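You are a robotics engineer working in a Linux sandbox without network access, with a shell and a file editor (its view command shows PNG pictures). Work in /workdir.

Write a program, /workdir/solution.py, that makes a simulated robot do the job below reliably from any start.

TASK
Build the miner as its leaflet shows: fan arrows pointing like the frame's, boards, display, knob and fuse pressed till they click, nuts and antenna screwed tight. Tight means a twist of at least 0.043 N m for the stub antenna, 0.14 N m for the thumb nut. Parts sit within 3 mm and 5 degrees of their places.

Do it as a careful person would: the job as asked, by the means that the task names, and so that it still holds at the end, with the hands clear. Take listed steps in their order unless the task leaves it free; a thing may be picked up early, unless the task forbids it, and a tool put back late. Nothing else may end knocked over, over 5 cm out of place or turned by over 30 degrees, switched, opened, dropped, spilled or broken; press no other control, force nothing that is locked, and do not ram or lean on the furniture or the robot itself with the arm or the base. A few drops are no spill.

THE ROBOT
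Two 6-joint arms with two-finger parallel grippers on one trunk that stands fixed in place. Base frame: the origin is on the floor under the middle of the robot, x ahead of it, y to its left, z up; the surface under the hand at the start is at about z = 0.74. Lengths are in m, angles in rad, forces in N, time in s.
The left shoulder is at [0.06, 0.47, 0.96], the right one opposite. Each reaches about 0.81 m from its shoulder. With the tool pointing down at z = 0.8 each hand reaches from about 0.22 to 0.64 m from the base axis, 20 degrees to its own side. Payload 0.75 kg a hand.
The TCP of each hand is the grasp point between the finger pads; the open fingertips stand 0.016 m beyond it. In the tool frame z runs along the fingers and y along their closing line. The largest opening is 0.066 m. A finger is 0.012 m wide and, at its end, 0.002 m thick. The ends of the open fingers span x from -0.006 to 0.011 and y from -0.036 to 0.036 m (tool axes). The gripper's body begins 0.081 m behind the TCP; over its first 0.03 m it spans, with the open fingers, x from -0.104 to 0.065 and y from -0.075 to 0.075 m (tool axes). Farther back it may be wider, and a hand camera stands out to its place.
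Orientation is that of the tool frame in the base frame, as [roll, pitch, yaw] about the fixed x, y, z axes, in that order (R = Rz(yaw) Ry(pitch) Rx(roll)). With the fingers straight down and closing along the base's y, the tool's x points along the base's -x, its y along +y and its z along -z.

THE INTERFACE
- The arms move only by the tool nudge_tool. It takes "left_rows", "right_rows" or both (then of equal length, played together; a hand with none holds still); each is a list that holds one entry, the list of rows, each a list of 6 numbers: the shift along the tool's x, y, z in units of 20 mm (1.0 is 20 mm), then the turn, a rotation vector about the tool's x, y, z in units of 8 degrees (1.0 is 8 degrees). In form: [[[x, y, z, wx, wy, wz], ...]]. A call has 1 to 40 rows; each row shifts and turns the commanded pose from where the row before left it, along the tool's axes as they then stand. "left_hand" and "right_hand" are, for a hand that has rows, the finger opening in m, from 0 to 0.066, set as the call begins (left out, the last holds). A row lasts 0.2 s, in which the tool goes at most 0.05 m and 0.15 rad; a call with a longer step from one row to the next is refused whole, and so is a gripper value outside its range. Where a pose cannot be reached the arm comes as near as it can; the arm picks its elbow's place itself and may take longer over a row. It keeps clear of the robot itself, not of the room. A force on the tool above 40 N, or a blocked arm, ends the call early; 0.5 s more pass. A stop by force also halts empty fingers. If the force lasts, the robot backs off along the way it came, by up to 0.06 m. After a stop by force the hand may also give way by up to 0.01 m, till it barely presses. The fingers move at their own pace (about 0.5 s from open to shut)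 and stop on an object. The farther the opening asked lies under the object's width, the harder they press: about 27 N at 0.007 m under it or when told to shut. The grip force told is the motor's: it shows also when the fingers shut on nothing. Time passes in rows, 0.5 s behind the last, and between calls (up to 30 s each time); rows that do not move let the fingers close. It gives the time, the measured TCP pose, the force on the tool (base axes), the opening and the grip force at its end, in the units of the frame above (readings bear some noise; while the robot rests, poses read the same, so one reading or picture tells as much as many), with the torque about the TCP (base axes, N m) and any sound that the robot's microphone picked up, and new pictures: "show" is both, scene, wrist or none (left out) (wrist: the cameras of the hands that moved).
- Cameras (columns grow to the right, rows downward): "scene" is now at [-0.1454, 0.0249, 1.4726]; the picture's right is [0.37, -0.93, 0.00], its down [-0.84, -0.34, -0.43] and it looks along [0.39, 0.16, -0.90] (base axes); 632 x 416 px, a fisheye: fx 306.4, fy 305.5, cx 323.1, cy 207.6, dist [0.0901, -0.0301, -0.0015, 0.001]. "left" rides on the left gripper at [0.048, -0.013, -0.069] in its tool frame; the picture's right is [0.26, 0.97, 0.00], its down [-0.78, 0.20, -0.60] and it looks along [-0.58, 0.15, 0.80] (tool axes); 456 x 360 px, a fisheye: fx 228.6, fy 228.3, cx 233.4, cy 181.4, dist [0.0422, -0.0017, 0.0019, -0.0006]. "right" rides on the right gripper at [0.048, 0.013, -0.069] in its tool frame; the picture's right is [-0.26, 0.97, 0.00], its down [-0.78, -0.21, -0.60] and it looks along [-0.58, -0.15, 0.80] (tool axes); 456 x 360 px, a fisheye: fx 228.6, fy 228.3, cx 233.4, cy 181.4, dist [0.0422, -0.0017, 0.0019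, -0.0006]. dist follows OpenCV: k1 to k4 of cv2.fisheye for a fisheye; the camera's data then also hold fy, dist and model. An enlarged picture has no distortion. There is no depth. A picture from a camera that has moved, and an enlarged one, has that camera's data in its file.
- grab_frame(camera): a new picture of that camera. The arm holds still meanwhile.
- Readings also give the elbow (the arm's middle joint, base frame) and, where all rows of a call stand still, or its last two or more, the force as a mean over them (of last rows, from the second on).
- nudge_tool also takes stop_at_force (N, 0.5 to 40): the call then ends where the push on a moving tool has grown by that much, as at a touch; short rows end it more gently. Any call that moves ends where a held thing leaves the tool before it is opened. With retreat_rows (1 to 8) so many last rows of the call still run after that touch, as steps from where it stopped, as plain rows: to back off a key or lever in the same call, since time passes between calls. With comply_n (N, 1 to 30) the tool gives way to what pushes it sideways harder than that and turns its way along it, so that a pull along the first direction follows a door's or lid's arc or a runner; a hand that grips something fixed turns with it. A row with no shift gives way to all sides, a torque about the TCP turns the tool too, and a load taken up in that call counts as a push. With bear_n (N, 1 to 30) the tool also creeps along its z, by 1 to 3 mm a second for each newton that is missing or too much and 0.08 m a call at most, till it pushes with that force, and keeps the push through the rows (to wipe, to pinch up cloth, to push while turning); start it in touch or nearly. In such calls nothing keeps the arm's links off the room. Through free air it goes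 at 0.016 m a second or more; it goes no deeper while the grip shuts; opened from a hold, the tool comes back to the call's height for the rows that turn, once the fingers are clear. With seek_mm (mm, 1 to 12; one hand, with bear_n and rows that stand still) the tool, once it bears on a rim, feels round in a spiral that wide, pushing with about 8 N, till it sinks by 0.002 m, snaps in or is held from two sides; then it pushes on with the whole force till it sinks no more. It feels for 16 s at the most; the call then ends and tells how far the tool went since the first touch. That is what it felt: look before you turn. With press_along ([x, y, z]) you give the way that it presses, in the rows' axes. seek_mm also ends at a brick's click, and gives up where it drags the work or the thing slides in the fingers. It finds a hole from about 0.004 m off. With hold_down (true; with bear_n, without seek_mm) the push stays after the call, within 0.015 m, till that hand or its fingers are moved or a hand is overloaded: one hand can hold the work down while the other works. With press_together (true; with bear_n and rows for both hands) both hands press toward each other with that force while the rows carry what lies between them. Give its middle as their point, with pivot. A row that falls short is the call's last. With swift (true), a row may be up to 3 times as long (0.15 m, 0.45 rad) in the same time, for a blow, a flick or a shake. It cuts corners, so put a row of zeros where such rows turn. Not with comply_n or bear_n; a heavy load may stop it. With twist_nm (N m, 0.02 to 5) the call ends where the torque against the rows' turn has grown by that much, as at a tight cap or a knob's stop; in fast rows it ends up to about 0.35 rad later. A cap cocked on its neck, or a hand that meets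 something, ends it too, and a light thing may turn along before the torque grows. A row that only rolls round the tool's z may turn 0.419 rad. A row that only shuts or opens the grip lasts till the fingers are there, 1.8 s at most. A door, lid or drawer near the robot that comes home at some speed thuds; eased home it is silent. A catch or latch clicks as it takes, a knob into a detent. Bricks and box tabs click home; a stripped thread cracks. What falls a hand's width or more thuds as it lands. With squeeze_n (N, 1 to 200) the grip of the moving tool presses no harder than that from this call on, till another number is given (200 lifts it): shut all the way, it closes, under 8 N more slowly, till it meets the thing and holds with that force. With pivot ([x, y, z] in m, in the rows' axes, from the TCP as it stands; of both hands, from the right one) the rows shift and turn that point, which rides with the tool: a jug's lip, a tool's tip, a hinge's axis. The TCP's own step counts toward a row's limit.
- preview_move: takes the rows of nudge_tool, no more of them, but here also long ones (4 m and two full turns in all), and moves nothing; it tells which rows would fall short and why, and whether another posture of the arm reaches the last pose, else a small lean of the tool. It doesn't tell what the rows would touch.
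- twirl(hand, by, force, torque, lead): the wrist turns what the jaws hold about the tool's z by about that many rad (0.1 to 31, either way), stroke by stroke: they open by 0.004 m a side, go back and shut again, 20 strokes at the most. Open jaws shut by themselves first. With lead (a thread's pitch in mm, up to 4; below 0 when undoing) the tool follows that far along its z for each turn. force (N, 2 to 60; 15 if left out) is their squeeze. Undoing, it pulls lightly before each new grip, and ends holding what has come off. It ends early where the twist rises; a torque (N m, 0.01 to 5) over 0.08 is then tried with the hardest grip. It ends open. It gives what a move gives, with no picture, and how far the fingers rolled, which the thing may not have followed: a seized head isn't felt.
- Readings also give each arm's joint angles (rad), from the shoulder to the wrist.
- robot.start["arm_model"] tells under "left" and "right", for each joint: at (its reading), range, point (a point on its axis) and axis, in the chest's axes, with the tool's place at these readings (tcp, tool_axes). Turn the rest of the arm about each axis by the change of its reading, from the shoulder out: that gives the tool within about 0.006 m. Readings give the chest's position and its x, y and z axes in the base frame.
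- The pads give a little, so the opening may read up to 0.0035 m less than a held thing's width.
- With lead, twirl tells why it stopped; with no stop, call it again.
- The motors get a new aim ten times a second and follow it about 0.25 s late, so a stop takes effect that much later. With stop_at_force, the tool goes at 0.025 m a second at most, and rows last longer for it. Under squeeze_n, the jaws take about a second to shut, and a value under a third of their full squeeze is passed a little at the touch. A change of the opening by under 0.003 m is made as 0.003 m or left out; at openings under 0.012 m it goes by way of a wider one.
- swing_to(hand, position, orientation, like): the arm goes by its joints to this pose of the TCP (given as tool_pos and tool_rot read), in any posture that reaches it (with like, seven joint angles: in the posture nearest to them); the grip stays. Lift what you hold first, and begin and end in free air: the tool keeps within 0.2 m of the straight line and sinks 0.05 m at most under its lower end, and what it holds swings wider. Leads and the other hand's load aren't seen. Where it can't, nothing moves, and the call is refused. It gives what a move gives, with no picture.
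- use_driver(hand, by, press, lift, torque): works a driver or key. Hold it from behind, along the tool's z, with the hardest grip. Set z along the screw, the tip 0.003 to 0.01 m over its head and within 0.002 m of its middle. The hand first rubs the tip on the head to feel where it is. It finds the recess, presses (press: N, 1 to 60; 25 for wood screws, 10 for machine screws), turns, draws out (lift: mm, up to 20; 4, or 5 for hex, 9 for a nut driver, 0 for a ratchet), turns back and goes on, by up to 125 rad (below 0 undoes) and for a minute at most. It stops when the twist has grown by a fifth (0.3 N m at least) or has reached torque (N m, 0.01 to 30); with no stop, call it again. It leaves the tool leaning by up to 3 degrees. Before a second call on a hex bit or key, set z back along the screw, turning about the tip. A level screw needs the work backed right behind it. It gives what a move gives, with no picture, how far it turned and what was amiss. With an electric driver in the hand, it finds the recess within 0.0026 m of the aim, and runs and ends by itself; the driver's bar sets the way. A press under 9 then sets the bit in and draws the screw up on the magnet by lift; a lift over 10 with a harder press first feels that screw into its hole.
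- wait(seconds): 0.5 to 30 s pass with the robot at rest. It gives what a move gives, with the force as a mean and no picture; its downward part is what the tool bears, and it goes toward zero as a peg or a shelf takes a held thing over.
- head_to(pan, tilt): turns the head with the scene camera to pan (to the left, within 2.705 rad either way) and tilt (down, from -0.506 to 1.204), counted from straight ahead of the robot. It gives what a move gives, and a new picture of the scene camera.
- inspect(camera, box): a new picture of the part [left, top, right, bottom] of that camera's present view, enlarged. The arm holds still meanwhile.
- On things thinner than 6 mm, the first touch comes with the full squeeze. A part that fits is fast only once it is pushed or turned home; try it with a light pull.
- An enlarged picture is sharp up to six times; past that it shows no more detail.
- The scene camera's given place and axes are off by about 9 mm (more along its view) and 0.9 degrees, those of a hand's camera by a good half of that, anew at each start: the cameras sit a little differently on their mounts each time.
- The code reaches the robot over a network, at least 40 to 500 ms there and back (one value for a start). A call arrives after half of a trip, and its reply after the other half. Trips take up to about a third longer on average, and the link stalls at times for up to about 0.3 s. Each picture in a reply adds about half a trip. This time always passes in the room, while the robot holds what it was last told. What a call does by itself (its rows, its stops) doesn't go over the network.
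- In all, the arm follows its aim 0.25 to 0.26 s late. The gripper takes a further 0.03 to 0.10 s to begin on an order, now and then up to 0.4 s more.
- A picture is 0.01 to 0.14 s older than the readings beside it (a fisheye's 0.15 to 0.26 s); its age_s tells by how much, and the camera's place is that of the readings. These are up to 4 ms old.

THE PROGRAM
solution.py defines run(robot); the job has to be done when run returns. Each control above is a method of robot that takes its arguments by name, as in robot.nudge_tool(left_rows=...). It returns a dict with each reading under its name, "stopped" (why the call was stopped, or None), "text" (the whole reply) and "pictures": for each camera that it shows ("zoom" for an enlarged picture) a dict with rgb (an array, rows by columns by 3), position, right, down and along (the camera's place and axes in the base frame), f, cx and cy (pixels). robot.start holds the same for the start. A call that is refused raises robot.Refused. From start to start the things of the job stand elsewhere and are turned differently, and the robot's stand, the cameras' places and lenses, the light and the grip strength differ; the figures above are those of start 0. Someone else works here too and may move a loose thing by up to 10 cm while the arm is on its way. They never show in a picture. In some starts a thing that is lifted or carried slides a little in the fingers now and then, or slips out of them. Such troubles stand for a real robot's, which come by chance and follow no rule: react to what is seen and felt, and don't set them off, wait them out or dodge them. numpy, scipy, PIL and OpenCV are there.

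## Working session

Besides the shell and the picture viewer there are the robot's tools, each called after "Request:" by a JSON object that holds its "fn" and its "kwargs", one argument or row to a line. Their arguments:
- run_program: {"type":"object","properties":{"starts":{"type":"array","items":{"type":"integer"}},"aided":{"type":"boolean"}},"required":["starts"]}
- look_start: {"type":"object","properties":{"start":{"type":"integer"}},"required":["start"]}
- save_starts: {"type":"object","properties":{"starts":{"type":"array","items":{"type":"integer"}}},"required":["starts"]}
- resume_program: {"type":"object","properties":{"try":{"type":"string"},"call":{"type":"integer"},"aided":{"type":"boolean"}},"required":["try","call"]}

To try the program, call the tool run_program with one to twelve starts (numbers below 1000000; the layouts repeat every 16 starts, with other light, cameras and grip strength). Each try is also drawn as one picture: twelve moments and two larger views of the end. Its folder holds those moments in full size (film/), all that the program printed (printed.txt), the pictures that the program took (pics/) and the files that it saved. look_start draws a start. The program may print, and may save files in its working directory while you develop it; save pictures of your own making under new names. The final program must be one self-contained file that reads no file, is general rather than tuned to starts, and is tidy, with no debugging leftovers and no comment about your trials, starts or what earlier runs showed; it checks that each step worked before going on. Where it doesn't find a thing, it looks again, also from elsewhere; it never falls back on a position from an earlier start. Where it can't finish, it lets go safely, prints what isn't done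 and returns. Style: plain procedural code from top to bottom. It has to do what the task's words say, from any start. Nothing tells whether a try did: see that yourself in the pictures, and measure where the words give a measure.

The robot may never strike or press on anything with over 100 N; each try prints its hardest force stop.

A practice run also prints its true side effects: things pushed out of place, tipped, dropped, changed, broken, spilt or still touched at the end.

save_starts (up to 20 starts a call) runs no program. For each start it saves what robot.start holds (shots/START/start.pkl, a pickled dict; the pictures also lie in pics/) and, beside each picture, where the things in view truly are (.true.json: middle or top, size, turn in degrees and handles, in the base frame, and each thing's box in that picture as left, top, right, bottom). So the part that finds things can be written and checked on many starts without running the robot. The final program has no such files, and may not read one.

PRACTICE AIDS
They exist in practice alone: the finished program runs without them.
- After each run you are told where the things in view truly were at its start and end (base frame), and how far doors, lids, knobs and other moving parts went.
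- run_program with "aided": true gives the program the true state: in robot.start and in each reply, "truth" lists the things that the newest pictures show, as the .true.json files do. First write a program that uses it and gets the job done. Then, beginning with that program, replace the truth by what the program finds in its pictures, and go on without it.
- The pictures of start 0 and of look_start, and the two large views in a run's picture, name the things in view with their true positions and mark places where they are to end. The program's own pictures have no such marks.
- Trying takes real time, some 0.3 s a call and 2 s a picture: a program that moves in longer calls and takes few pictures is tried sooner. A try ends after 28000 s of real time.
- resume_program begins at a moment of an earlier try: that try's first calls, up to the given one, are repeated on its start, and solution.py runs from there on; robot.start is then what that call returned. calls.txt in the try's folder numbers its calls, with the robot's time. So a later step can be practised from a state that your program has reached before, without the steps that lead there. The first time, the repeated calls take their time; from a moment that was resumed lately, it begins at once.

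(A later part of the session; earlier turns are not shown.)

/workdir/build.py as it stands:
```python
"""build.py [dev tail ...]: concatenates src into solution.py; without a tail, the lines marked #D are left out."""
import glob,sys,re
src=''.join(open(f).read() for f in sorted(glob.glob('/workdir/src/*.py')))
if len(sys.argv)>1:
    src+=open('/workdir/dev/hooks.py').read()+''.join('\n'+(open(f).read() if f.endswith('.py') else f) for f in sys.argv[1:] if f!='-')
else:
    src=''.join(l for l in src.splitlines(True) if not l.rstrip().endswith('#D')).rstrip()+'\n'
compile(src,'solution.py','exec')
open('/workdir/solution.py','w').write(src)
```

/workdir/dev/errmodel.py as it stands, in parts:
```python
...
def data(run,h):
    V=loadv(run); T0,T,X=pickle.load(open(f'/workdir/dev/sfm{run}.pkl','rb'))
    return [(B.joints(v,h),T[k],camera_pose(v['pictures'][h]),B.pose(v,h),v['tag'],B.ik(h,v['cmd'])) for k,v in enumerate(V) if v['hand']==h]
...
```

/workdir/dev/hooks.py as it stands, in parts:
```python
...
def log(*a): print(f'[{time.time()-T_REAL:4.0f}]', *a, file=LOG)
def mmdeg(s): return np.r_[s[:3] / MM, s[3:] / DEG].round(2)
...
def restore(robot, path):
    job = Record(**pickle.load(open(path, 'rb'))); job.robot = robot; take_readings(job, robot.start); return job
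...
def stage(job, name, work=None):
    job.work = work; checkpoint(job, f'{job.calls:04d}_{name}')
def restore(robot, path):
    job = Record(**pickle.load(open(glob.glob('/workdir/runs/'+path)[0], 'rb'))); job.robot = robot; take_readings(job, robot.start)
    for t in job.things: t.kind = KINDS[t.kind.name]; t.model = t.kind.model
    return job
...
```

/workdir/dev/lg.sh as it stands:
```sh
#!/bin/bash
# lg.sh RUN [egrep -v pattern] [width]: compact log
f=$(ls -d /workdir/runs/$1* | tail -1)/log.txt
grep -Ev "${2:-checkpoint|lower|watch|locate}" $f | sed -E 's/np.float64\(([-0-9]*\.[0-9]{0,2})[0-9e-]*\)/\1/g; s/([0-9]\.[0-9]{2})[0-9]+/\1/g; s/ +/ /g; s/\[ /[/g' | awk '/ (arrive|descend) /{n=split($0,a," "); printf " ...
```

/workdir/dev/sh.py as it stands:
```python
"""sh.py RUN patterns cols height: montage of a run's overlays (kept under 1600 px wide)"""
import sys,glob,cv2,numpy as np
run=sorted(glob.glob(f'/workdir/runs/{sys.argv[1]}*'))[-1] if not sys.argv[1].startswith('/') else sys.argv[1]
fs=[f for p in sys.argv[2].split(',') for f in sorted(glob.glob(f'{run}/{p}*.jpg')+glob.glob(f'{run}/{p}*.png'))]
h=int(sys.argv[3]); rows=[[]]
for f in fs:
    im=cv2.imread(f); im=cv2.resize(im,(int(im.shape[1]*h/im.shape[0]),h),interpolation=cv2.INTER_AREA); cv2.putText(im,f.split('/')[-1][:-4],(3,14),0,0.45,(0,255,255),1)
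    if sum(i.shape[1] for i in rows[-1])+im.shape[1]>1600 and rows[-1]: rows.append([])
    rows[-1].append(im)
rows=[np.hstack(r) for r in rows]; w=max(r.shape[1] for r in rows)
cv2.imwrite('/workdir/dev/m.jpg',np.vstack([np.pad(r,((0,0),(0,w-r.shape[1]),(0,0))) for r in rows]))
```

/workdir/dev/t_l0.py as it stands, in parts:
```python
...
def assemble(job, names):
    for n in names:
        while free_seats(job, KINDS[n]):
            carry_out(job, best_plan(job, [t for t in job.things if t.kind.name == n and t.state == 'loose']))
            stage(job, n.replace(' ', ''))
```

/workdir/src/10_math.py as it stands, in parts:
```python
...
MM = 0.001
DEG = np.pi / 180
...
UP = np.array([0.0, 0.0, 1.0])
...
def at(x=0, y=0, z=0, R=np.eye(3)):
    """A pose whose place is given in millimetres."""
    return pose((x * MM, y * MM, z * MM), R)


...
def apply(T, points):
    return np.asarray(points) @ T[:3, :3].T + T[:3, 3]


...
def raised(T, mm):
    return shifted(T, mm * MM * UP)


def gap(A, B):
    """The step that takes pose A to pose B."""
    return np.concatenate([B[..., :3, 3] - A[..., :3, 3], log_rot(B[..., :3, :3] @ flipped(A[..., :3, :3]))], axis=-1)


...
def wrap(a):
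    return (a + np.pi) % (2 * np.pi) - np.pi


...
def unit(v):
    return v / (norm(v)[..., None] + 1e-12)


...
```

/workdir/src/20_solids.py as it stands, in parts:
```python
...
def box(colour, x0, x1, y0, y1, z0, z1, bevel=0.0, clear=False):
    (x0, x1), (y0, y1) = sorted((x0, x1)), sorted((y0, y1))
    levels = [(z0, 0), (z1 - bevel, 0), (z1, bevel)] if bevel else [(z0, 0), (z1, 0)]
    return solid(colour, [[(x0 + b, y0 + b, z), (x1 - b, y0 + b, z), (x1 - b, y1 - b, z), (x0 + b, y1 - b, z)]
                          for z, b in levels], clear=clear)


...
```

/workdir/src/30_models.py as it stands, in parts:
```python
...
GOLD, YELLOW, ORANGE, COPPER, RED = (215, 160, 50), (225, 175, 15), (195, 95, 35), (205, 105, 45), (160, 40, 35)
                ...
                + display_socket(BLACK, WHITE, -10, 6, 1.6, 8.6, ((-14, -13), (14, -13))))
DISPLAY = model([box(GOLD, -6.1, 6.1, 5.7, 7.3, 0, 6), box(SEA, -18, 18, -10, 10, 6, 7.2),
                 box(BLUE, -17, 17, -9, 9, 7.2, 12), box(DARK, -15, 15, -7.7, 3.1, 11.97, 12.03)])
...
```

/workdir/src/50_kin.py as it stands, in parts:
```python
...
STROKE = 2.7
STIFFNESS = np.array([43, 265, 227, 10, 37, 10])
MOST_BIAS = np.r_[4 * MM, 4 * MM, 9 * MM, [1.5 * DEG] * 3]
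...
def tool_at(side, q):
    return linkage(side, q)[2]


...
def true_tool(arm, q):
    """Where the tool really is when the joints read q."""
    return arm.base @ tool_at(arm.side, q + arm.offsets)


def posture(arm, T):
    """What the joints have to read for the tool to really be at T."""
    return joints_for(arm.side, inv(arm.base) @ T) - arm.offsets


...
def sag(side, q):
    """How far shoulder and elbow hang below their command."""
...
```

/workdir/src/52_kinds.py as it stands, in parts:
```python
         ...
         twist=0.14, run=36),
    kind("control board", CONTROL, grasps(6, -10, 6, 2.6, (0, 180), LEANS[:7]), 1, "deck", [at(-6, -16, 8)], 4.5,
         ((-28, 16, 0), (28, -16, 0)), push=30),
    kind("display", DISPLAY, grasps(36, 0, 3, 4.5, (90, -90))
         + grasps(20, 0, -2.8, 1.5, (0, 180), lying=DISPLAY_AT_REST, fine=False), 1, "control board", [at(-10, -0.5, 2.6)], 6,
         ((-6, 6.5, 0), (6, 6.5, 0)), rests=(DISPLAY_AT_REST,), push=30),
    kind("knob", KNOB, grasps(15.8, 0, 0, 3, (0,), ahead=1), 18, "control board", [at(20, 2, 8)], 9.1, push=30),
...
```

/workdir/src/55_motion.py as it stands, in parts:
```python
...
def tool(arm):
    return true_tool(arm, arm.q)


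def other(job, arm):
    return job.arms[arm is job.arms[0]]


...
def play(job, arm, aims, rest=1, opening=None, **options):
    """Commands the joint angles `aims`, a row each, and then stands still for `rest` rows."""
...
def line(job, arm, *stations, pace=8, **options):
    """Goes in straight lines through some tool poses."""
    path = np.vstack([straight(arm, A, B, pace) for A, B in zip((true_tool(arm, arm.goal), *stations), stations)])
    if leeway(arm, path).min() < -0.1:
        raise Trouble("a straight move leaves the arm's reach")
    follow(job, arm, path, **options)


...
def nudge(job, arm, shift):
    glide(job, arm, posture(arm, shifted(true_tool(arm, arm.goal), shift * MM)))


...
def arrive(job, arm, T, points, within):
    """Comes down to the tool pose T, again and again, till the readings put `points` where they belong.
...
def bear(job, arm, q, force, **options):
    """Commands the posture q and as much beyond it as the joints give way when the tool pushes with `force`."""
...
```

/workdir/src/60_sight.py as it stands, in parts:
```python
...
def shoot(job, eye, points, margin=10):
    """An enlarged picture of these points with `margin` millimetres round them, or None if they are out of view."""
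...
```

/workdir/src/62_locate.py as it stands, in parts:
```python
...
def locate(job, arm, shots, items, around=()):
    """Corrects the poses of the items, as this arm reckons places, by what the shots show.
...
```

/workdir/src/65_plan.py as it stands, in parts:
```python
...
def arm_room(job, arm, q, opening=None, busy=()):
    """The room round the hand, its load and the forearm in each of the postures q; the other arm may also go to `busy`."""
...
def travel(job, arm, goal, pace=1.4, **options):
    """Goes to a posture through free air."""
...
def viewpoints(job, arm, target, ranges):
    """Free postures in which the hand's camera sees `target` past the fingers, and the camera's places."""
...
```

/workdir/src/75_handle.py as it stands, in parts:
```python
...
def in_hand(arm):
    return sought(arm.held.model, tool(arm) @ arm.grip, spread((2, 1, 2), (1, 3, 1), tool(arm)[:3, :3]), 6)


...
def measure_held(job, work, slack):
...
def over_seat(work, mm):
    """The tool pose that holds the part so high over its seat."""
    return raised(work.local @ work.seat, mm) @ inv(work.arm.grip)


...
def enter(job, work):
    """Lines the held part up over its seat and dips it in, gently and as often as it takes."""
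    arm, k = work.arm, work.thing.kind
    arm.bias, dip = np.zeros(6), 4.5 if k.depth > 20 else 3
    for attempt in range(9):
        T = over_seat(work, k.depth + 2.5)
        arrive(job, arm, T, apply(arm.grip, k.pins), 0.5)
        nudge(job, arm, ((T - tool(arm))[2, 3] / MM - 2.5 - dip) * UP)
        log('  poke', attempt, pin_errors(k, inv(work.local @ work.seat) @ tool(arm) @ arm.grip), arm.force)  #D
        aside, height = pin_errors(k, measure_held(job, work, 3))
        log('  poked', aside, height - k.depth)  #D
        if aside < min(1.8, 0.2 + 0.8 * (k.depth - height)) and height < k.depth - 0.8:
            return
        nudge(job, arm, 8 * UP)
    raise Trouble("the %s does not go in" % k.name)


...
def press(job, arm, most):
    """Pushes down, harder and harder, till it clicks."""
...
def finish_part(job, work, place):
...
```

View /workdir/dev/m.jpg

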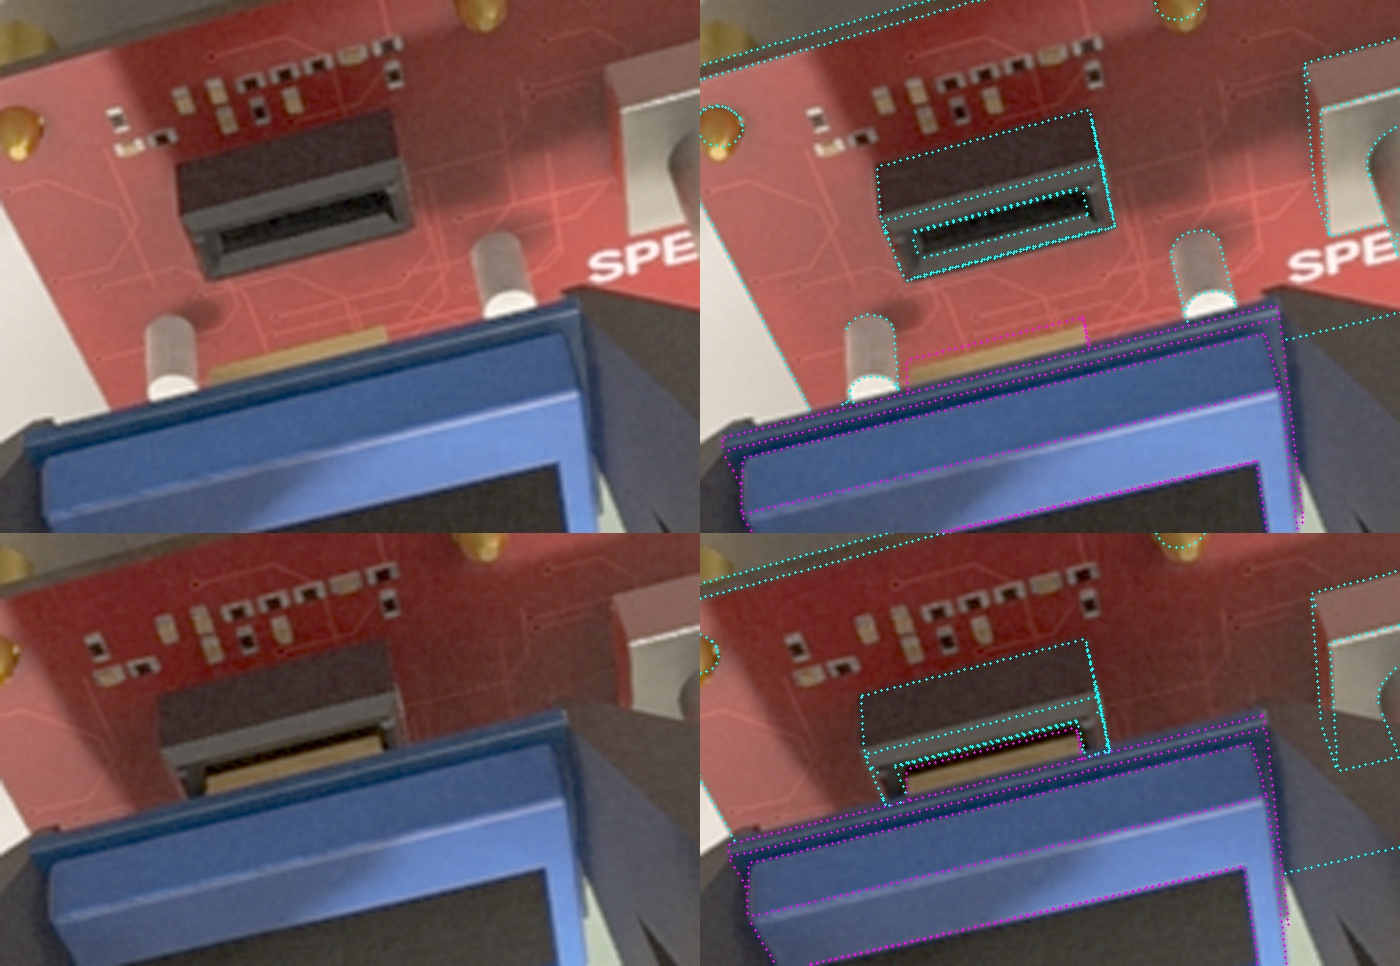

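```bash
cd /workdir; cat > dev/t_views.py <<'EOF'
def low_views(job, arm, n=3, name='v'):
    second = other(job, arm); T = tool(arm) @ arm.grip; m = arm.held.model; target = apply(T, m.middle)
    postures, places = viewpoints(job, second, target, (0.14, 0.17, 0.22))
    ok = arm_room(job, second, postures) > 12 * MM
    postures, places = postures[ok], places[ok]; d = unit(places - target); az = np.arctan2(d[:, 1], d[:, 0])
    log('az', np.sort(az)[::max(len(az)//10,1)] / DEG)
    lo, hi = np.percentile(az, (3, 97))
    for a in np.linspace(lo, hi, n):
        i = (d[:, 2] + np.abs(wrap(az - a))).argmin()
        travel(job, second, postures[i], calm=True)
        part = in_hand(arm); log('view', d[i])
        locate(job, arm, [shoot(job, second.eye, apply(T, m.outline), 6)], [part])
EOF
cat > /tmp/t.py <<'EOF'
@guarded
def run(robot):
    job = restore(robot, '054*/cp_0809*'); work = job.work; arm = work.arm
    measure_held(job, work, 6)
    line(job, arm, over_seat(work, 70), calm=True)
    low_views(job, arm, 4)
EOF
python3 build.py dev/t_l0.py dev/t_views.py /tmp/t.py
```

```text
(no output)
```

Request:
{"fn": "resume_program", "kwargs": {
  "try": "054_start0",
  "call": 809
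}}

```text
start 0: the program ran to its end; ended at 1902 s after 12 calls; force stops 0; side effects: mn display is still touched; picture: runs/055_start0/film.png
truly, at the start (base frame, m): miner frame middle [0.415, 0.1, 0.786], turned -90.0 degrees; case fan middle [0.554, 0.406, 0.77], turned -65.0 degrees; case fan middle [0.279, 0.442, 0.77], turned -6.0 degrees; fan guard middle [0.402, 0.287, 0.78], turned -96.0 degrees; fan guard middle [0.43, 0.285, 0.78], turned -96.0 degrees; copper bus bar middle [0.508, -0.003, 0.744], turned 111.0 degrees; copper bus bar middle [0.516, 0.052, 0.744], turned -116.0 degrees; side panel middle [0.457, 0.282, 0.784], turned -96.0 degrees; side panel middle [0.485, 0.279, 0.784], turned -96.0 degrees; top deck middle [0.47, -0.131, 0.766], turned -95.0 degrees; hash board middle [0.213, 0.251, 0.78], turned -103.0 degrees; hash board middle [0.248, 0.243, 0.78], turned -103.0 degrees; hash board middle [0.283, 0.235, 0.78], turned -103.0 degrees; thumb nut middle [0.458, -0.375, 0.746], turned -81.0 degrees; thumb nut middle [0.565, -0.134, 0.746], turned 134.0 degrees; control board middle [0.36, -0.132, 0.748], turned 22.0 degrees
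truly, at the end (base frame, m): miner frame middle [0.278, 0.043, 0.786], turned 90.0 degrees; fan guard middle [0.278, 0.123, 0.789], turned -180.0 degrees; side panel middle [0.239, 0.042, 0.785], turned 90.0 degrees; side panel middle [0.318, 0.043, 0.785], turned 90.0 degrees; top deck middle [0.279, 0.043, 0.838], turned 90.0 degrees; hash board middle [0.304, 0.043, 0.786], turned 90.0 degrees; hash board middle [0.26, 0.043, 0.786], turned 90.0 degrees; thumb nut middle [0.317, -0.027, 0.833], turned -24.0 degrees; thumb nut middle [0.24, 0.113, 0.833], turned -24.0 degrees; control board middle [0.295, 0.037, 0.842], turned 90.0 degrees; display module middle [0.295, 0.027, 0.913], turned 90.0 degrees; fuse middle [0.254, -0.146, 0.743], turned 98.0 degrees; stub antenna middle [0.612, -0.207, 0.768], turned -111.0 degrees; hash board rack middle [0.249, 0.245, 0.753], turned -103.0 degrees; control board rest middle [0.355, -0.182, 0.746], turned -63.0 degrees; deck rest middle [0.47, -0.131, 0.746], turned -95.0 degrees
```

```bash
cd /workdir; cat runs/055*/log.txt; python3 dev/sh.py 055 'o00[3-9]*' 480
```

```text
[ 370]     locate 0 [-1.29  0.46  3.07 -0.05 -3.02 -0.24] l:0.55/377/w0.8 s:0.32/310/w0.4 r:0.64/600/w0.9
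[ 370]     locate 1 [-0.15  0.71  1.14 -0.08  0.06  0.12] l:0.65/600/w1.0 s:0.75/380/w1.0 r:0.70/600/w0.9
[ 370]     locate 0 [ 0.01  0.1   0.26 -0.06 -0.08 -0.19] l:0.57/395/w0.8 s:0.33/281/w0.9 r:0.63/600/w0.9
[ 370]     locate 1 [-0.12  0.02  0.21 -0.02  0.02  0.01] l:0.64/600/w1.0 s:0.75/386/w1.0 r:0.71/600/w0.9
[ 370]   grip change [ 0.55  1.29  3.32 -3.09  0.11 -0.44] on seat [-0.96  3.26 20.82 -2.99  0.2  -0.47]
[ 373] az [ 25.9   40.87  43.86  45.17  45.9   50.02  60.87  63.86  65.17  65.9   66.21  70.02  83.86  85.17  85.9  103.86 105.17 105.9 ]
[ 374] view [0.82 0.4  0.4 ]
[ 375]     locate 0 [-0.15 -0.66 -0.06 -0.24 -0.42 -0.25] l:0.52/600/w1.0
[ 376] view [0.37 0.84 0.4 ]
[ 377]     locate 0 [-0.41 -0.76 -0.44 -0.26 -0.14  0.19] l:0.50/516/w1.0
[ 378] view [0.07 0.91 0.4 ]
[ 378]     locate 0 [ 0.37  0.02  0.02  0.12 -2.13 -0.08] l:0.60/412/w1.0
[ 379] view [-0.25  0.88  0.4 ]
[ 380]     locate 0 [ 0.38 -0.43 -0.6  -1.09  0.22  0.25] l:0.56/189/w0.9
```

View /workdir/dev/m.jpg

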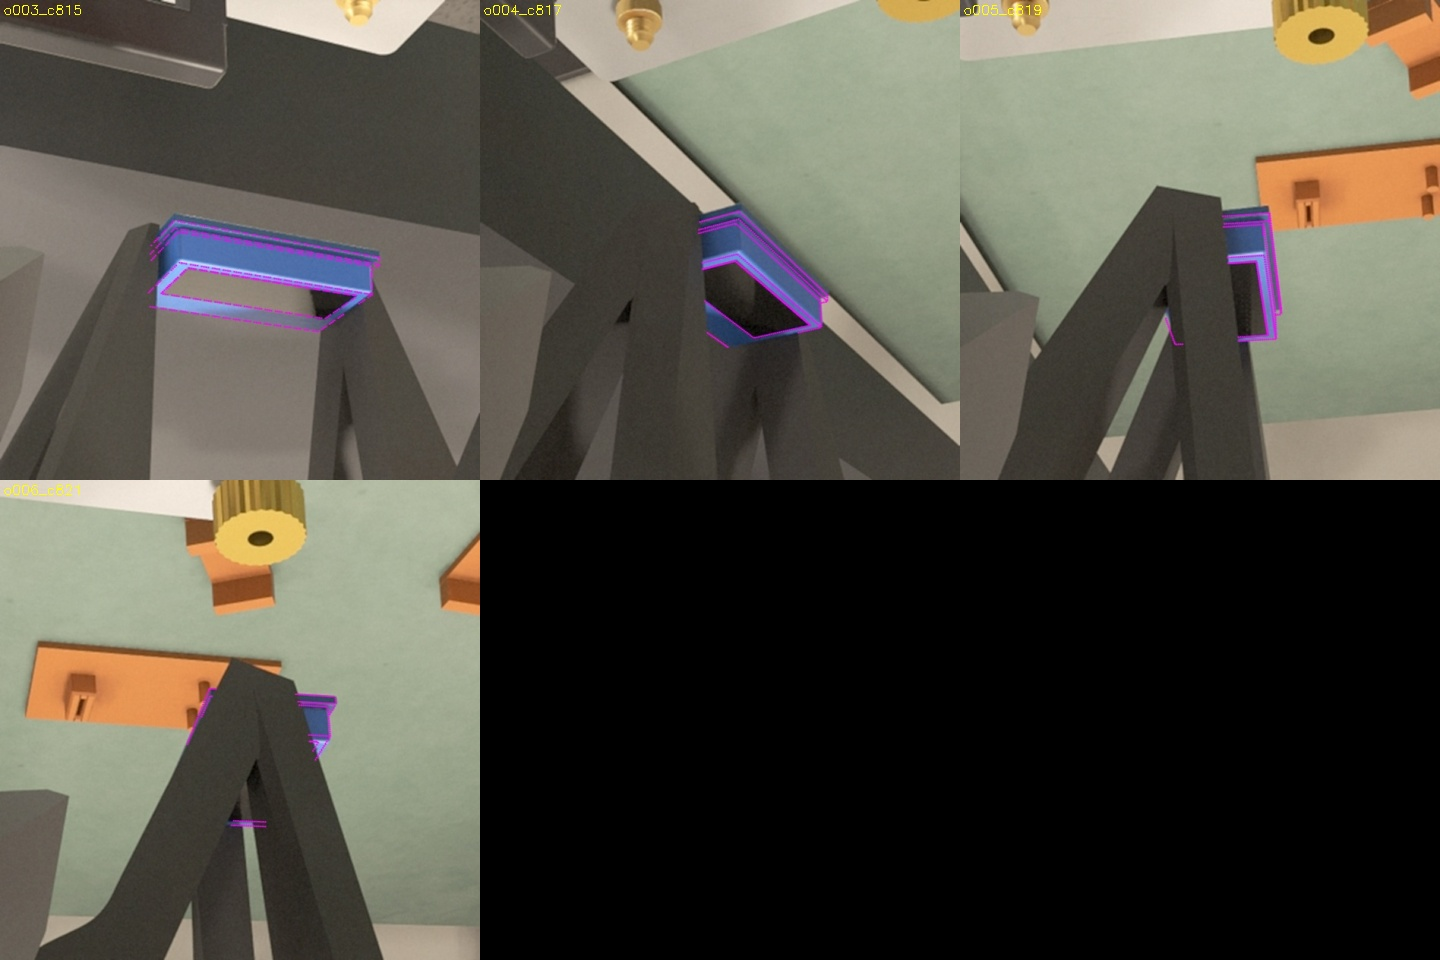

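```bash
cd /workdir; cat > /tmp/t.py <<'EOF'
@guarded
def run(robot):
    job = restore(robot, '054*/cp_0809*'); work = job.work; arm = work.arm; k = work.thing.kind
    measure_held(job, work, 6); seat = work.seat; arm.bias = np.zeros(6)
    for dy in (0.5, 1.3):
        work.seat = seat @ at(0, dy)
        T = over_seat(work, k.depth + 2.5)
        arrive(job, arm, T, apply(arm.grip, k.pins), 0.4)
        nudge(job, arm, ((T - tool(arm))[2, 3] / MM - 5.5) * UP)
        log('DY', dy, arm.force); measure_held(job, work, 3)
        for f in (10, 16):
            c = press(job, arm, f); h = measure_held(job, work, 4)[2, 3]
            if c: return
        nudge(job, arm, 9 * UP)
EOF
python3 build.py dev/t_l0.py /tmp/t.py
```

```text
(no output)
```

Request:
{"fn": "resume_program", "kwargs": {
  "try": "054_start0",
  "call": 809
}}

```text
start 0: the program ran to its end; ended at 1900 s after 20 calls; force stops 0; side effects: mn display is still touched; picture: runs/056_start0/film.png
truly, at the start (base frame, m): miner frame middle [0.415, 0.1, 0.786], turned -90.0 degrees; case fan middle [0.554, 0.406, 0.77], turned -65.0 degrees; case fan middle [0.279, 0.442, 0.77], turned -6.0 degrees; fan guard middle [0.402, 0.287, 0.78], turned -96.0 degrees; fan guard middle [0.43, 0.285, 0.78], turned -96.0 degrees; copper bus bar middle [0.508, -0.003, 0.744], turned 111.0 degrees; copper bus bar middle [0.516, 0.052, 0.744], turned -116.0 degrees; side panel middle [0.457, 0.282, 0.784], turned -96.0 degrees; side panel middle [0.485, 0.279, 0.784], turned -96.0 degrees; top deck middle [0.47, -0.131, 0.766], turned -95.0 degrees; hash board middle [0.213, 0.251, 0.78], turned -103.0 degrees; hash board middle [0.248, 0.243, 0.78], turned -103.0 degrees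; hash board middle [0.283, 0.235, 0.78], turned -103.0 degrees; thumb nut middle [0.458, -0.375, 0.746], turned -81.0 degrees; thumb nut middle [0.565, -0.134, 0.746], turned 134.0 degrees; control board middle [0.36, -0.132, 0.748], turned 22.0 degrees
truly, at the end (base frame, m): miner frame middle [0.278, 0.043, 0.786], turned 90.0 degrees; case fan middle [0.278, 0.109, 0.784], turned 90.0 degrees; fan guard middle [0.278, 0.123, 0.789], turned -180.0 degrees; side panel middle [0.239, 0.042, 0.785], turned 90.0 degrees; top deck middle [0.278, 0.043, 0.838], turned 90.0 degrees; hash board middle [0.26, 0.042, 0.786], turned 90.0 degrees; thumb nut middle [0.316, -0.027, 0.833], turned -24.0 degrees; thumb nut middle [0.24, 0.112, 0.833], turned -24.0 degrees; control board middle [0.294, 0.037, 0.842], turned 90.0 degrees; display module middle [0.294, 0.027, 0.843], turned 90.0 degrees; fuse middle [0.254, -0.146, 0.743], turned 98.0 degrees; hash board rack middle [0.249, 0.245, 0.753], turned -103.0 degrees; control board rest middle [0.355, -0.182, 0.746], turned -63.0 degrees; panel rack middle [0.425, 0.288, 0.751], turned -95.0 degrees; deck rest middle [0.47, -0.131, 0.746], turned -95.0 degrees; small parts stand middle [0.345, -0.285, 0.746], turned -90.0 degrees
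```

```bash
cd /workdir; dev/lg.sh 056
```

```text
[8] grip change [0.55 1.35 3.34 -3.02 0.11 -0.41] on seat [-0.96 3.3 20.82 -2.92 0.21 -0.44]
   a 0.4
[10] DY 0.5 [0.4 0.4 3.8]
[13] grip change [0.04 0.02 0.05 -0.22 -0.11 -0.04] on seat [1.42 0.11 6.25 -0.32 -0.25 -0.21]
[15] press 10 [0.18 -1.41 -2.87 0.74 1.93 -1.37] [4.1 1.2 9.3] False
[19] grip change [-0.39 -0.01 -0.14 0.15 0.03 -0.11] on seat [0.33 0.07 4.58 -0.11 -0.07 -0.51]
[21] press 10 [0.39 -0.91 -1.77 0.81 1.75 -1.3 ] [4.5 1.6 12.4] False
[22] call 825 nudge_tool None heard: snap
[22] press 16 [-0.07 -1.52 -4.4 1.12 2.9 -2.08] [5. 3.1 16.4] True
[27] grip change [0.17 -0.52 0.27 -2.6 0.3 0.08] on seat [-0.43 0.01 1.19 -2.29 0.33 -0.58]
```

```bash
cd /workdir; cat > /tmp/t.py <<'EOF'
@guarded
def run(robot):
    job = restore(robot, '054*/cp_0809*'); work = job.work; arm = work.arm; k = work.thing.kind
    rng = np.random.default_rng(0); data = []
    line(job, arm, over_seat(work, 60)); q = arm.goal.copy()
    for n in range(14):
        play(job, arm, [q + rng.normal(size=6) * 1.5 * DEG], rest=3)
        r = job.reply; w = np.r_[r['right_contact_force'], r['right_torque']]
        T = tool_at(arm.side, arm.q + np.vstack([np.zeros(6), 1e-5 * np.eye(6)]))
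        J = gap(T[0], T[1:]) / 1e-5
        data.append(np.r_[arm.aim - arm.q + sag(arm.side, arm.q), -J @ w])
    d = np.array(data)
    for j in range(6):
        a, b = np.polyfit(d[:, j], d[:, 6 + j], 1); log(j, 'kp', a, 'r', np.corrcoef(d[:, j], d[:, 6 + j])[0, 1], 'zero at deg', -b / a / DEG, 'max tau', np.abs(d[:, 6 + j]).max())
EOF
python3 build.py dev/t_l0.py /tmp/t.py
```

```text
(no output)
```

Request:
{"fn": "resume_program", "kwargs": {
  "try": "054_start0",
  "call": 809
}}

```text
start 0: the program ran to its end; ended at 1905 s after 15 calls; force stops 0; side effects: mn display is still touched; picture: runs/057_start0/film.png
truly, at the start (base frame, m): miner frame middle [0.415, 0.1, 0.786], turned -90.0 degrees; case fan middle [0.554, 0.406, 0.77], turned -65.0 degrees; case fan middle [0.279, 0.442, 0.77], turned -6.0 degrees; fan guard middle [0.402, 0.287, 0.78], turned -96.0 degrees; fan guard middle [0.43, 0.285, 0.78], turned -96.0 degrees; copper bus bar middle [0.508, -0.003, 0.744], turned 111.0 degrees; copper bus bar middle [0.516, 0.052, 0.744], turned -116.0 degrees; side panel middle [0.457, 0.282, 0.784], turned -96.0 degrees; side panel middle [0.485, 0.279, 0.784], turned -96.0 degrees; top deck middle [0.47, -0.131, 0.766], turned -95.0 degrees; hash board middle [0.213, 0.251, 0.78], turned -103.0 degrees; hash board middle [0.248, 0.243, 0.78], turned -103.0 degrees; hash board middle [0.283, 0.235, 0.78], turned -103.0 degrees; thumb nut middle [0.458, -0.375, 0.746], turned -81.0 degrees; thumb nut middle [0.565, -0.134, 0.746], turned 134.0 degrees; control board middle [0.36, -0.132, 0.748], turned 22.0 degrees
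truly, at the end (base frame, m): miner frame middle [0.278, 0.043, 0.786], turned 90.0 degrees; case fan middle [0.278, 0.109, 0.784], turned 90.0 degrees; fan guard middle [0.278, 0.123, 0.789], turned -180.0 degrees; side panel middle [0.239, 0.042, 0.785], turned 90.0 degrees; top deck middle [0.279, 0.043, 0.838], turned 90.0 degrees; hash board middle [0.26, 0.043, 0.786], turned 90.0 degrees; thumb nut middle [0.317, -0.027, 0.833], turned -24.0 degrees; thumb nut middle [0.24, 0.113, 0.833], turned -24.0 degrees; control board middle [0.295, 0.037, 0.842], turned 90.0 degrees; display module middle [0.291, 0.017, 0.863], turned 92.0 degrees; fuse middle [0.254, -0.146, 0.743], turned 98.0 degrees; hash board rack middle [0.249, 0.245, 0.753], turned -103.0 degrees; control board rest middle [0.355, -0.182, 0.746], turned -63.0 degrees; panel rack middle [0.425, 0.288, 0.751], turned -95.0 degrees; deck rest middle [0.47, -0.131, 0.746], turned -95.0 degrees; small parts stand middle [0.345, -0.285, 0.746], turned -90.0 degrees
```

```bash
cd /workdir; dev/lg.sh 057
```

```text
[15] 0 kp 18.09 r 0.18 zero at deg -0.00 max tau 0.64
[15] 1 kp 6.81 r 0.16 zero at deg 1.37 max tau 1.09
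[15] 2 kp 57.04 r 0.72 zero at deg -0.04 max tau 1.73
[15] 3 kp -5.68 r -0.13 zero at deg -0.14 max tau 0.34
[15] 4 kp -35.54 r -0.31 zero at deg 0.09 max tau 1.06
[15] 5 kp 4.83 r 0.86 zero at deg -0.00 max tau 0.06
```

```bash
cd /workdir; cat > /tmp/t.py <<'EOF'
@guarded
def run(robot):
    job = restore(robot, '054*/cp_0809*'); work = job.work; arm = work.arm; k = work.thing.kind
    measure_held(job, work, 6); arm.bias = np.zeros(6); work.seat = work.seat @ at(0, 0.5)
    T = over_seat(work, k.depth + 2.5)
    arrive(job, arm, T, apply(arm.grip, k.pins), 0.4)
    nudge(job, arm, ((T - tool(arm))[2, 3] / MM - 3.5) * UP)
    q = arm.q.copy(); log('q', q, tool(arm)[:3, 2])
    for force in (4, 8, 12, 16, 22, 12, 4):
        start = tool(arm)[2, 3]
        bear(job, arm, posture(arm, raised(true_tool(arm, q), (start - true_tool(arm, q)[2, 3]) / MM)), -force * UP, rest=2)
        r = job.reply; w = np.r_[r['right_contact_force'], r['right_torque']]
        T = tool_at(arm.side, arm.q + np.vstack([np.zeros(6), 1e-5 * np.eye(6)])); J = gap(T[0], T[1:]) / 1e-5
        log(force, 'off', (arm.aim - arm.q + sag(arm.side, arm.q)) / DEG, 'tau', -J @ w, 'w', w, mmdeg(gap(true_tool(arm, q), tool(arm))))
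EOF
python3 build.py dev/t_l0.py /tmp/t.py
```

```text
(no output)
```

Request:
{"fn": "resume_program", "kwargs": {
  "try": "054_start0",
  "call": 809
}}

```text
start 0: the program ran to its end; ended at 1900 s after 15 calls; force stops 0; side effects: mn display is still touched; picture: runs/058_start0/film.png
truly, at the start (base frame, m): miner frame middle [0.415, 0.1, 0.786], turned -90.0 degrees; case fan middle [0.554, 0.406, 0.77], turned -65.0 degrees; case fan middle [0.279, 0.442, 0.77], turned -6.0 degrees; fan guard middle [0.402, 0.287, 0.78], turned -96.0 degrees; fan guard middle [0.43, 0.285, 0.78], turned -96.0 degrees; copper bus bar middle [0.508, -0.003, 0.744], turned 111.0 degrees; copper bus bar middle [0.516, 0.052, 0.744], turned -116.0 degrees; side panel middle [0.457, 0.282, 0.784], turned -96.0 degrees; side panel middle [0.485, 0.279, 0.784], turned -96.0 degrees; top deck middle [0.47, -0.131, 0.766], turned -95.0 degrees; hash board middle [0.213, 0.251, 0.78], turned -103.0 degrees; hash board middle [0.248, 0.243, 0.78], turned -103.0 degrees; hash board middle [0.283, 0.235, 0.78], turned -103.0 degrees; thumb nut middle [0.458, -0.375, 0.746], turned -81.0 degrees; thumb nut middle [0.565, -0.134, 0.746], turned 134.0 degrees; control board middle [0.36, -0.132, 0.748], turned 22.0 degrees
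truly, at the end (base frame, m): miner frame middle [0.278, 0.042, 0.786], turned 90.0 degrees; case fan middle [0.278, 0.109, 0.784], turned 90.0 degrees; fan guard middle [0.278, 0.123, 0.789], turned -180.0 degrees; side panel middle [0.239, 0.042, 0.785], turned 90.0 degrees; top deck middle [0.278, 0.043, 0.838], turned 90.0 degrees; hash board middle [0.26, 0.042, 0.786], turned 90.0 degrees; thumb nut middle [0.316, -0.027, 0.833], turned -24.0 degrees; thumb nut middle [0.24, 0.112, 0.833], turned -24.0 degrees; control board middle [0.294, 0.037, 0.842], turned 90.0 degrees; display module middle [0.294, 0.026, 0.843], turned 90.0 degrees; fuse middle [0.254, -0.146, 0.743], turned 98.0 degrees; stub antenna middle [0.612, -0.207, 0.768], turned -111.0 degrees; hash board rack middle [0.249, 0.245, 0.753], turned -103.0 degrees; control board rest middle [0.355, -0.182, 0.746], turned -63.0 degrees; panel rack middle [0.425, 0.288, 0.751], turned -95.0 degrees; deck rest middle [0.47, -0.131, 0.746], turned -95.0 degrees
```

```bash
cd /workdir; dev/lg.sh 058 locate 220
```

```text
[7] grip change [0.55 1.35 3.34 -3.02 0.11 -0.41] on seat [-0.96 3.3 20.82 -2.92 0.21 -0.44]
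   a 0.9 0.2
[11] q [1.24 0.71 1.19 -0.29 1.14 1.29] [0.29 0. -0.96]
[13] 4 off [0.2 0.92 0.52 0.81 0.37 -0.05] tau [0.74 3.07 2.36 0.61 0.59 -0.01] w [2.4 2.1 5.1 -0.02 -0.05 -0.02] [0.17 -0.2 -1.02 0.25 0.47 -0.38]
[14] 8 off [0.58 1.71 0.69 0.9 0.86 -0.14] tau [1.57 5.68 4.48 1.12 1.2 0. ] w [5. 4.1 9.3 0. -0.04 0. ] [0.32 -0.31 -2.77 0.88 1.35 -1.11]
[15] 12 off [0.93 2.24 1.17 1.02 0.81 0.01] tau [1.32 7.63 5.37 1.14 1.12 -0.02] w [4.2 3.5 13. -0.01 -0.05 -0.02] [0.47 -0.51 -3.9 1.24 2.22 -1.69]
[16] call 821 nudge_tool None heard: snap
[16] 16 off [1.02 2.62 1.51 1.9 0.77 0.08] tau [1.33 9.23 6.43 1.41 1.38 0.02] w [4.5 3.9 15.6 0.06 -0.22 0.03] [0.34 -1.11 -5.99 1.12 2.51 -1.84]
[18] 22 off [1.57 3.51 2.09 1.8 0.9 0.21] tau [2.32 12.86 8.64 1.84 1.64 0.02] w [6.5 4. 22.1 0.04 -0.17 0.02] [0.06 -1.02 -7.06 1.95 4. -2.9 ]
[19] 12 off [1.02 2.31 1.38 0.51 0.34 0.01] tau [0.93 8.65 5.8 0.89 1.09 -0.08] w [3.2 3.2 14.9 0.08 0.08 -0.06] [-0.16 -0.91 -6.89 1.24 2.67 -2.1 ]
[21] 4 off [0.39 1.2 0.39 -0.01 0.28 -0.18] tau [0.38 4.74 3.3 0.5 0.69 -0.01] w [1.8 2.3 8.1 0.04 0.07 0. ] [-0.77 -0.8 -6.64 0.61 1.17 -1.01]
```

```bash
cd /workdir; python3 - <<'EOF'
def sub(p,a,b):
    s=open(p).read(); assert a in s,(p,a); open(p,'w').write(s.replace(a,b))
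sub('src/50_kin.py','[43, 265, 227, 10, 37, 10]','[80, 215, 230, 60, 85, 20]')
sub('src/30_models.py','box(GOLD, -6.1, 6.1, 5.7, 7.3, 0, 6)','box(GOLD, -6.1, 6.1, 5.4, 6.6, 0, 6)')
sub('src/52_kinds.py','[at(-10, -0.5, 2.6)], 6,\n         ((-6, 6.5, 0), (6, 6.5, 0))','[at(-10, 0, 3.2)], 5.6,\n         ((-6, 6, 0), (6, 6, 0))')
sub('src/52_kinds.py','[at(-6, -16, 8)], 4.5','[at(-6, -16, 8.4)], 4.1')
sub('src/75_handle.py','''    arm.bias, dip = np.zeros(6), 4.5 if k.depth > 20 else 3
''','''    gripping = k.push and k.depth < 20
    arm.bias, dip = np.zeros(6), 1.5 if gripping else 4.5 if k.depth > 20 else 3
''')
sub('src/75_handle.py','''        log('  poke', attempt''','''        if gripping:
            bear(job, arm, arm.q, -9 * UP, rest=2)
        log('  poke', attempt''')
EOF
cat > /tmp/t.py <<'EOF'
@guarded
def run(robot):
    job = restore(robot, '054*/cp_0809*'); work = job.work; arm = work.arm; k = work.thing.kind
    work.seat = k.seats[0]
    measure_held(job, work, 6); enter(job, work); finish_part(job, work, 0); stage(job, 'display')
    assemble(job, ['knob', 'antenna', 'fuse'])
EOF
python3 build.py dev/t_l0.py /tmp/t.py
```

```text
(no output)
```

Request:
{"fn": "resume_program", "kwargs": {
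  "try": "054_start0",
  "call": 809
}}

```text
start 0: the program ran to its end; ended at 2057 s after 101 calls; force stops 0; side effects: mn aerial is still touched; picture: runs/059_start0/film.png
truly, at the start (base frame, m): miner frame middle [0.415, 0.1, 0.786], turned -90.0 degrees; case fan middle [0.554, 0.406, 0.77], turned -65.0 degrees; case fan middle [0.279, 0.442, 0.77], turned -6.0 degrees; fan guard middle [0.402, 0.287, 0.78], turned -96.0 degrees; fan guard middle [0.43, 0.285, 0.78], turned -96.0 degrees; copper bus bar middle [0.508, -0.003, 0.744], turned 111.0 degrees; copper bus bar middle [0.516, 0.052, 0.744], turned -116.0 degrees; side panel middle [0.457, 0.282, 0.784], turned -96.0 degrees; side panel middle [0.485, 0.279, 0.784], turned -96.0 degrees; top deck middle [0.47, -0.131, 0.766], turned -95.0 degrees; hash board middle [0.213, 0.251, 0.78], turned -103.0 degrees; hash board middle [0.248, 0.243, 0.78], turned -103.0 degrees; hash board middle [0.283, 0.235, 0.78], turned -103.0 degrees; thumb nut middle [0.458, -0.375, 0.746], turned -81.0 degrees; thumb nut middle [0.565, -0.134, 0.746], turned 134.0 degrees; control board middle [0.36, -0.132, 0.748], turned 22.0 degrees
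truly, at the end (base frame, m): miner frame middle [0.278, 0.044, 0.786], turned 91.0 degrees; case fan middle [0.278, 0.11, 0.784], turned 91.0 degrees; fan guard middle [0.278, 0.125, 0.789], turned -179.0 degrees; side panel middle [0.239, 0.044, 0.785], turned 91.0 degrees; top deck middle [0.279, 0.045, 0.838], turned 90.0 degrees; hash board middle [0.26, 0.044, 0.786], turned 90.0 degrees; thumb nut middle [0.317, -0.025, 0.833], turned -24.0 degrees; thumb nut middle [0.24, 0.114, 0.833], turned -24.0 degrees; control board middle [0.295, 0.039, 0.842], turned 90.0 degrees; display module middle [0.295, 0.029, 0.842], turned 90.0 degrees; speed knob middle [0.293, 0.059, 0.847], turned -89.0 degrees; fuse middle [0.254, -0.146, 0.743], turned 98.0 degrees; stub antenna middle [0.256, -0.012, 0.863], turned -78.0 degrees; hash board rack middle [0.249, 0.245, 0.753], turned -103.0 degrees; control board rest middle [0.355, -0.182, 0.746], turned -63.0 degrees; deck rest middle [0.47, -0.131, 0.746], turned -95.0 degrees
<run_path>.Lost: the deck is not where it was
```

```bash
cd /workdir; dev/lg.sh 059 'lower|watch|locate'
```

```text
[8] grip change [0.54 1.36 3.33 -2.99 0.09 -0.3 ] on seat [-0.95 2.82 20.21 -2.89 0.2 -0.31]
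   a 1.1 0.4
[13] poke 0 (0.33, 2.83) [0.9 1.7 10. ]
[16] grip change [-0.31 -0.26 -0.08 -0.31 -0.01 -0.27] on seat [-0.01 0.07 2.97 -0.36 0.24 -0.03]
[16] poked 0.07 -2.64
[19] call 823 nudge_tool None heard: snap
[19] press 10 [-0.11 -0.29 -2.58 -0.18 0.1 -0.05] [1.1 1.4 12.4] True
[24] FITTED display [-0.49 -0.05 0.06 -0.27 0.11 -0.41] 0.74
[24] checkpoint 0829_display call 829
[25] PLAN knob left grasp 0 cost 0.0 None
   a 1.6 0.4 1.5
[31] gripped knob 15.1 of 15.8 26.7 [-0.12 1.38 -0.7 -0.17 0.09 0.15]
[42] checkpoint 0845_hover call 845
[44] grip change [1.45 0.44 3.6 -0.73 0.08 -0.11] on seat [0.45 -0.16 22.16 -0.52 -0.17 0.14]
   a 0.7 0.2
[48] poke 0 (1.11, 0.88) [1.8 -3.3 6. ]
[51] grip change [0.02 -0.18 0.04 -0.54 0.23 0.03] on seat [0.44 0.2 0.83 -0.21 -0.45 -0.2 ]
[51] poked 0.48 -8.26
[51] checkpoint 0857_entered call 857
[54] press 10 [0.1 0.18 -0.18 -0.01 -0.11 -0.01] [-0.2 0.6 14.9] False
[56] call 860 nudge_tool None heard: snap
[56] press 16 [0.2 0.67 -1.39 0.05 -0.11 -0.01] [-0.7 1.6 20.7] True
[60] FITTED knob [0.19 -0.01 -0.26 -0.4 0.2 -0.31] 0.82
[60] checkpoint 0866_knob call 866
[63] PLAN antenna right grasp 2 cost 5.6 [0.55 -0.21]
   a 1.1 0.2 1.2
[67] gripped antenna 11.3 of 12.6 26.5 [-0.31 -1.05 0. 0.27 -0.16 -0. ]
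[73] checkpoint 0883_antenna call 883
[74] PLAN antenna right grasp 0 cost 0.1 None
   a 1.2 0.8 1.5
[77] gripped antenna 11.6 of 12.6 27.2 [-0.38 -1.44 -0.15 -0.25 -0.22 0.21]
[84] checkpoint 0897_hover call 897
[86] grip change [0.65 -0.44 -0.91 -0.32 0.05 -0.09] on seat [1.81 1.7 14.94 -0.01 0.17 -0.35]
   a 1.1 0.8 0.5
[89] poke 0 (0.42, 4.98) [-0.6 -0.7 5.9]
[91] ERROR line 1596, in measure < line 1605, in measure_held < line 1640, in enter < line 1783, in fit_part < line 1807, in carry_out < line 1911, in assemble < line 191
```

```bash
cd /workdir; dev/lg.sh 059 'lower|watch' | tail -12; ls runs/059*/o* | tail -3; python3 - <<'EOF'
import cv2,numpy as np,glob
a=[cv2.imread(f) for f in sorted(glob.glob('runs/059_start0/o*.jpg'))[-2:]]
cv2.imwrite('dev/m.jpg',cv2.resize(np.vstack(a),None,fx=.8,fy=.8,interpolation=cv2.INTER_AREA))
EOF
```

```text
[75] locate 0 [0.14 -0.04 0.74 0.03 0.14 -0.03] r:0.56/530/w1.0
   a 1.2 0.8 1.5
[77] gripped antenna 11.6 of 12.6 27.2 [-0.38 -1.44 -0.15 -0.25 -0.22 0.21]
[84] checkpoint 0897_hover call 897
[86] locate 0 [0.78 -0.06 -0.91 -0.3 -0.12 -0.09] l:0.94/121/w1.0 s:0.80/69/w0.9 r:0.65/184/w1.0
[86] locate 1 [-0.37 -1.69 1.3 -0.03 -0.17 0.24] l:0.37/85/w0.9 s:0.40/117/w0.8 r:0.30/39/w0.5
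[86] grip change [0.65 -0.44 -0.91 -0.32 0.05 -0.09] on seat [1.81 1.7 14.94 -0.01 0.17 -0.35]
   a 1.1 0.8 0.5
[89] poke 0 (0.42, 4.98) [-0.6 -0.7 5.9]
[91] locate 0 [-0.13 0.49 0.06 -0.24 -0.08 -0.08] l:0.82/125/w1.0 s:0.62/66/w1.0 r:0.64/193/w1.0
[91] locate 1 [0.15 -0.22 -0.08 0.02 0.01 -0.09] l:0.27/79/w1.0 s:0.35/72/w1.0 r:0.12/31/w1.0
[91] ERROR line 1596, in measure < line 1605, in measure_held < line 1640, in enter < line 1783, in fit_part < line 1807, in carry_out < line 1911, in assemble < line 191
runs/059_start0/o015_c885.jpg
runs/059_start0/o016_c900.jpg
runs/059_start0/o017_c910.jpg
```

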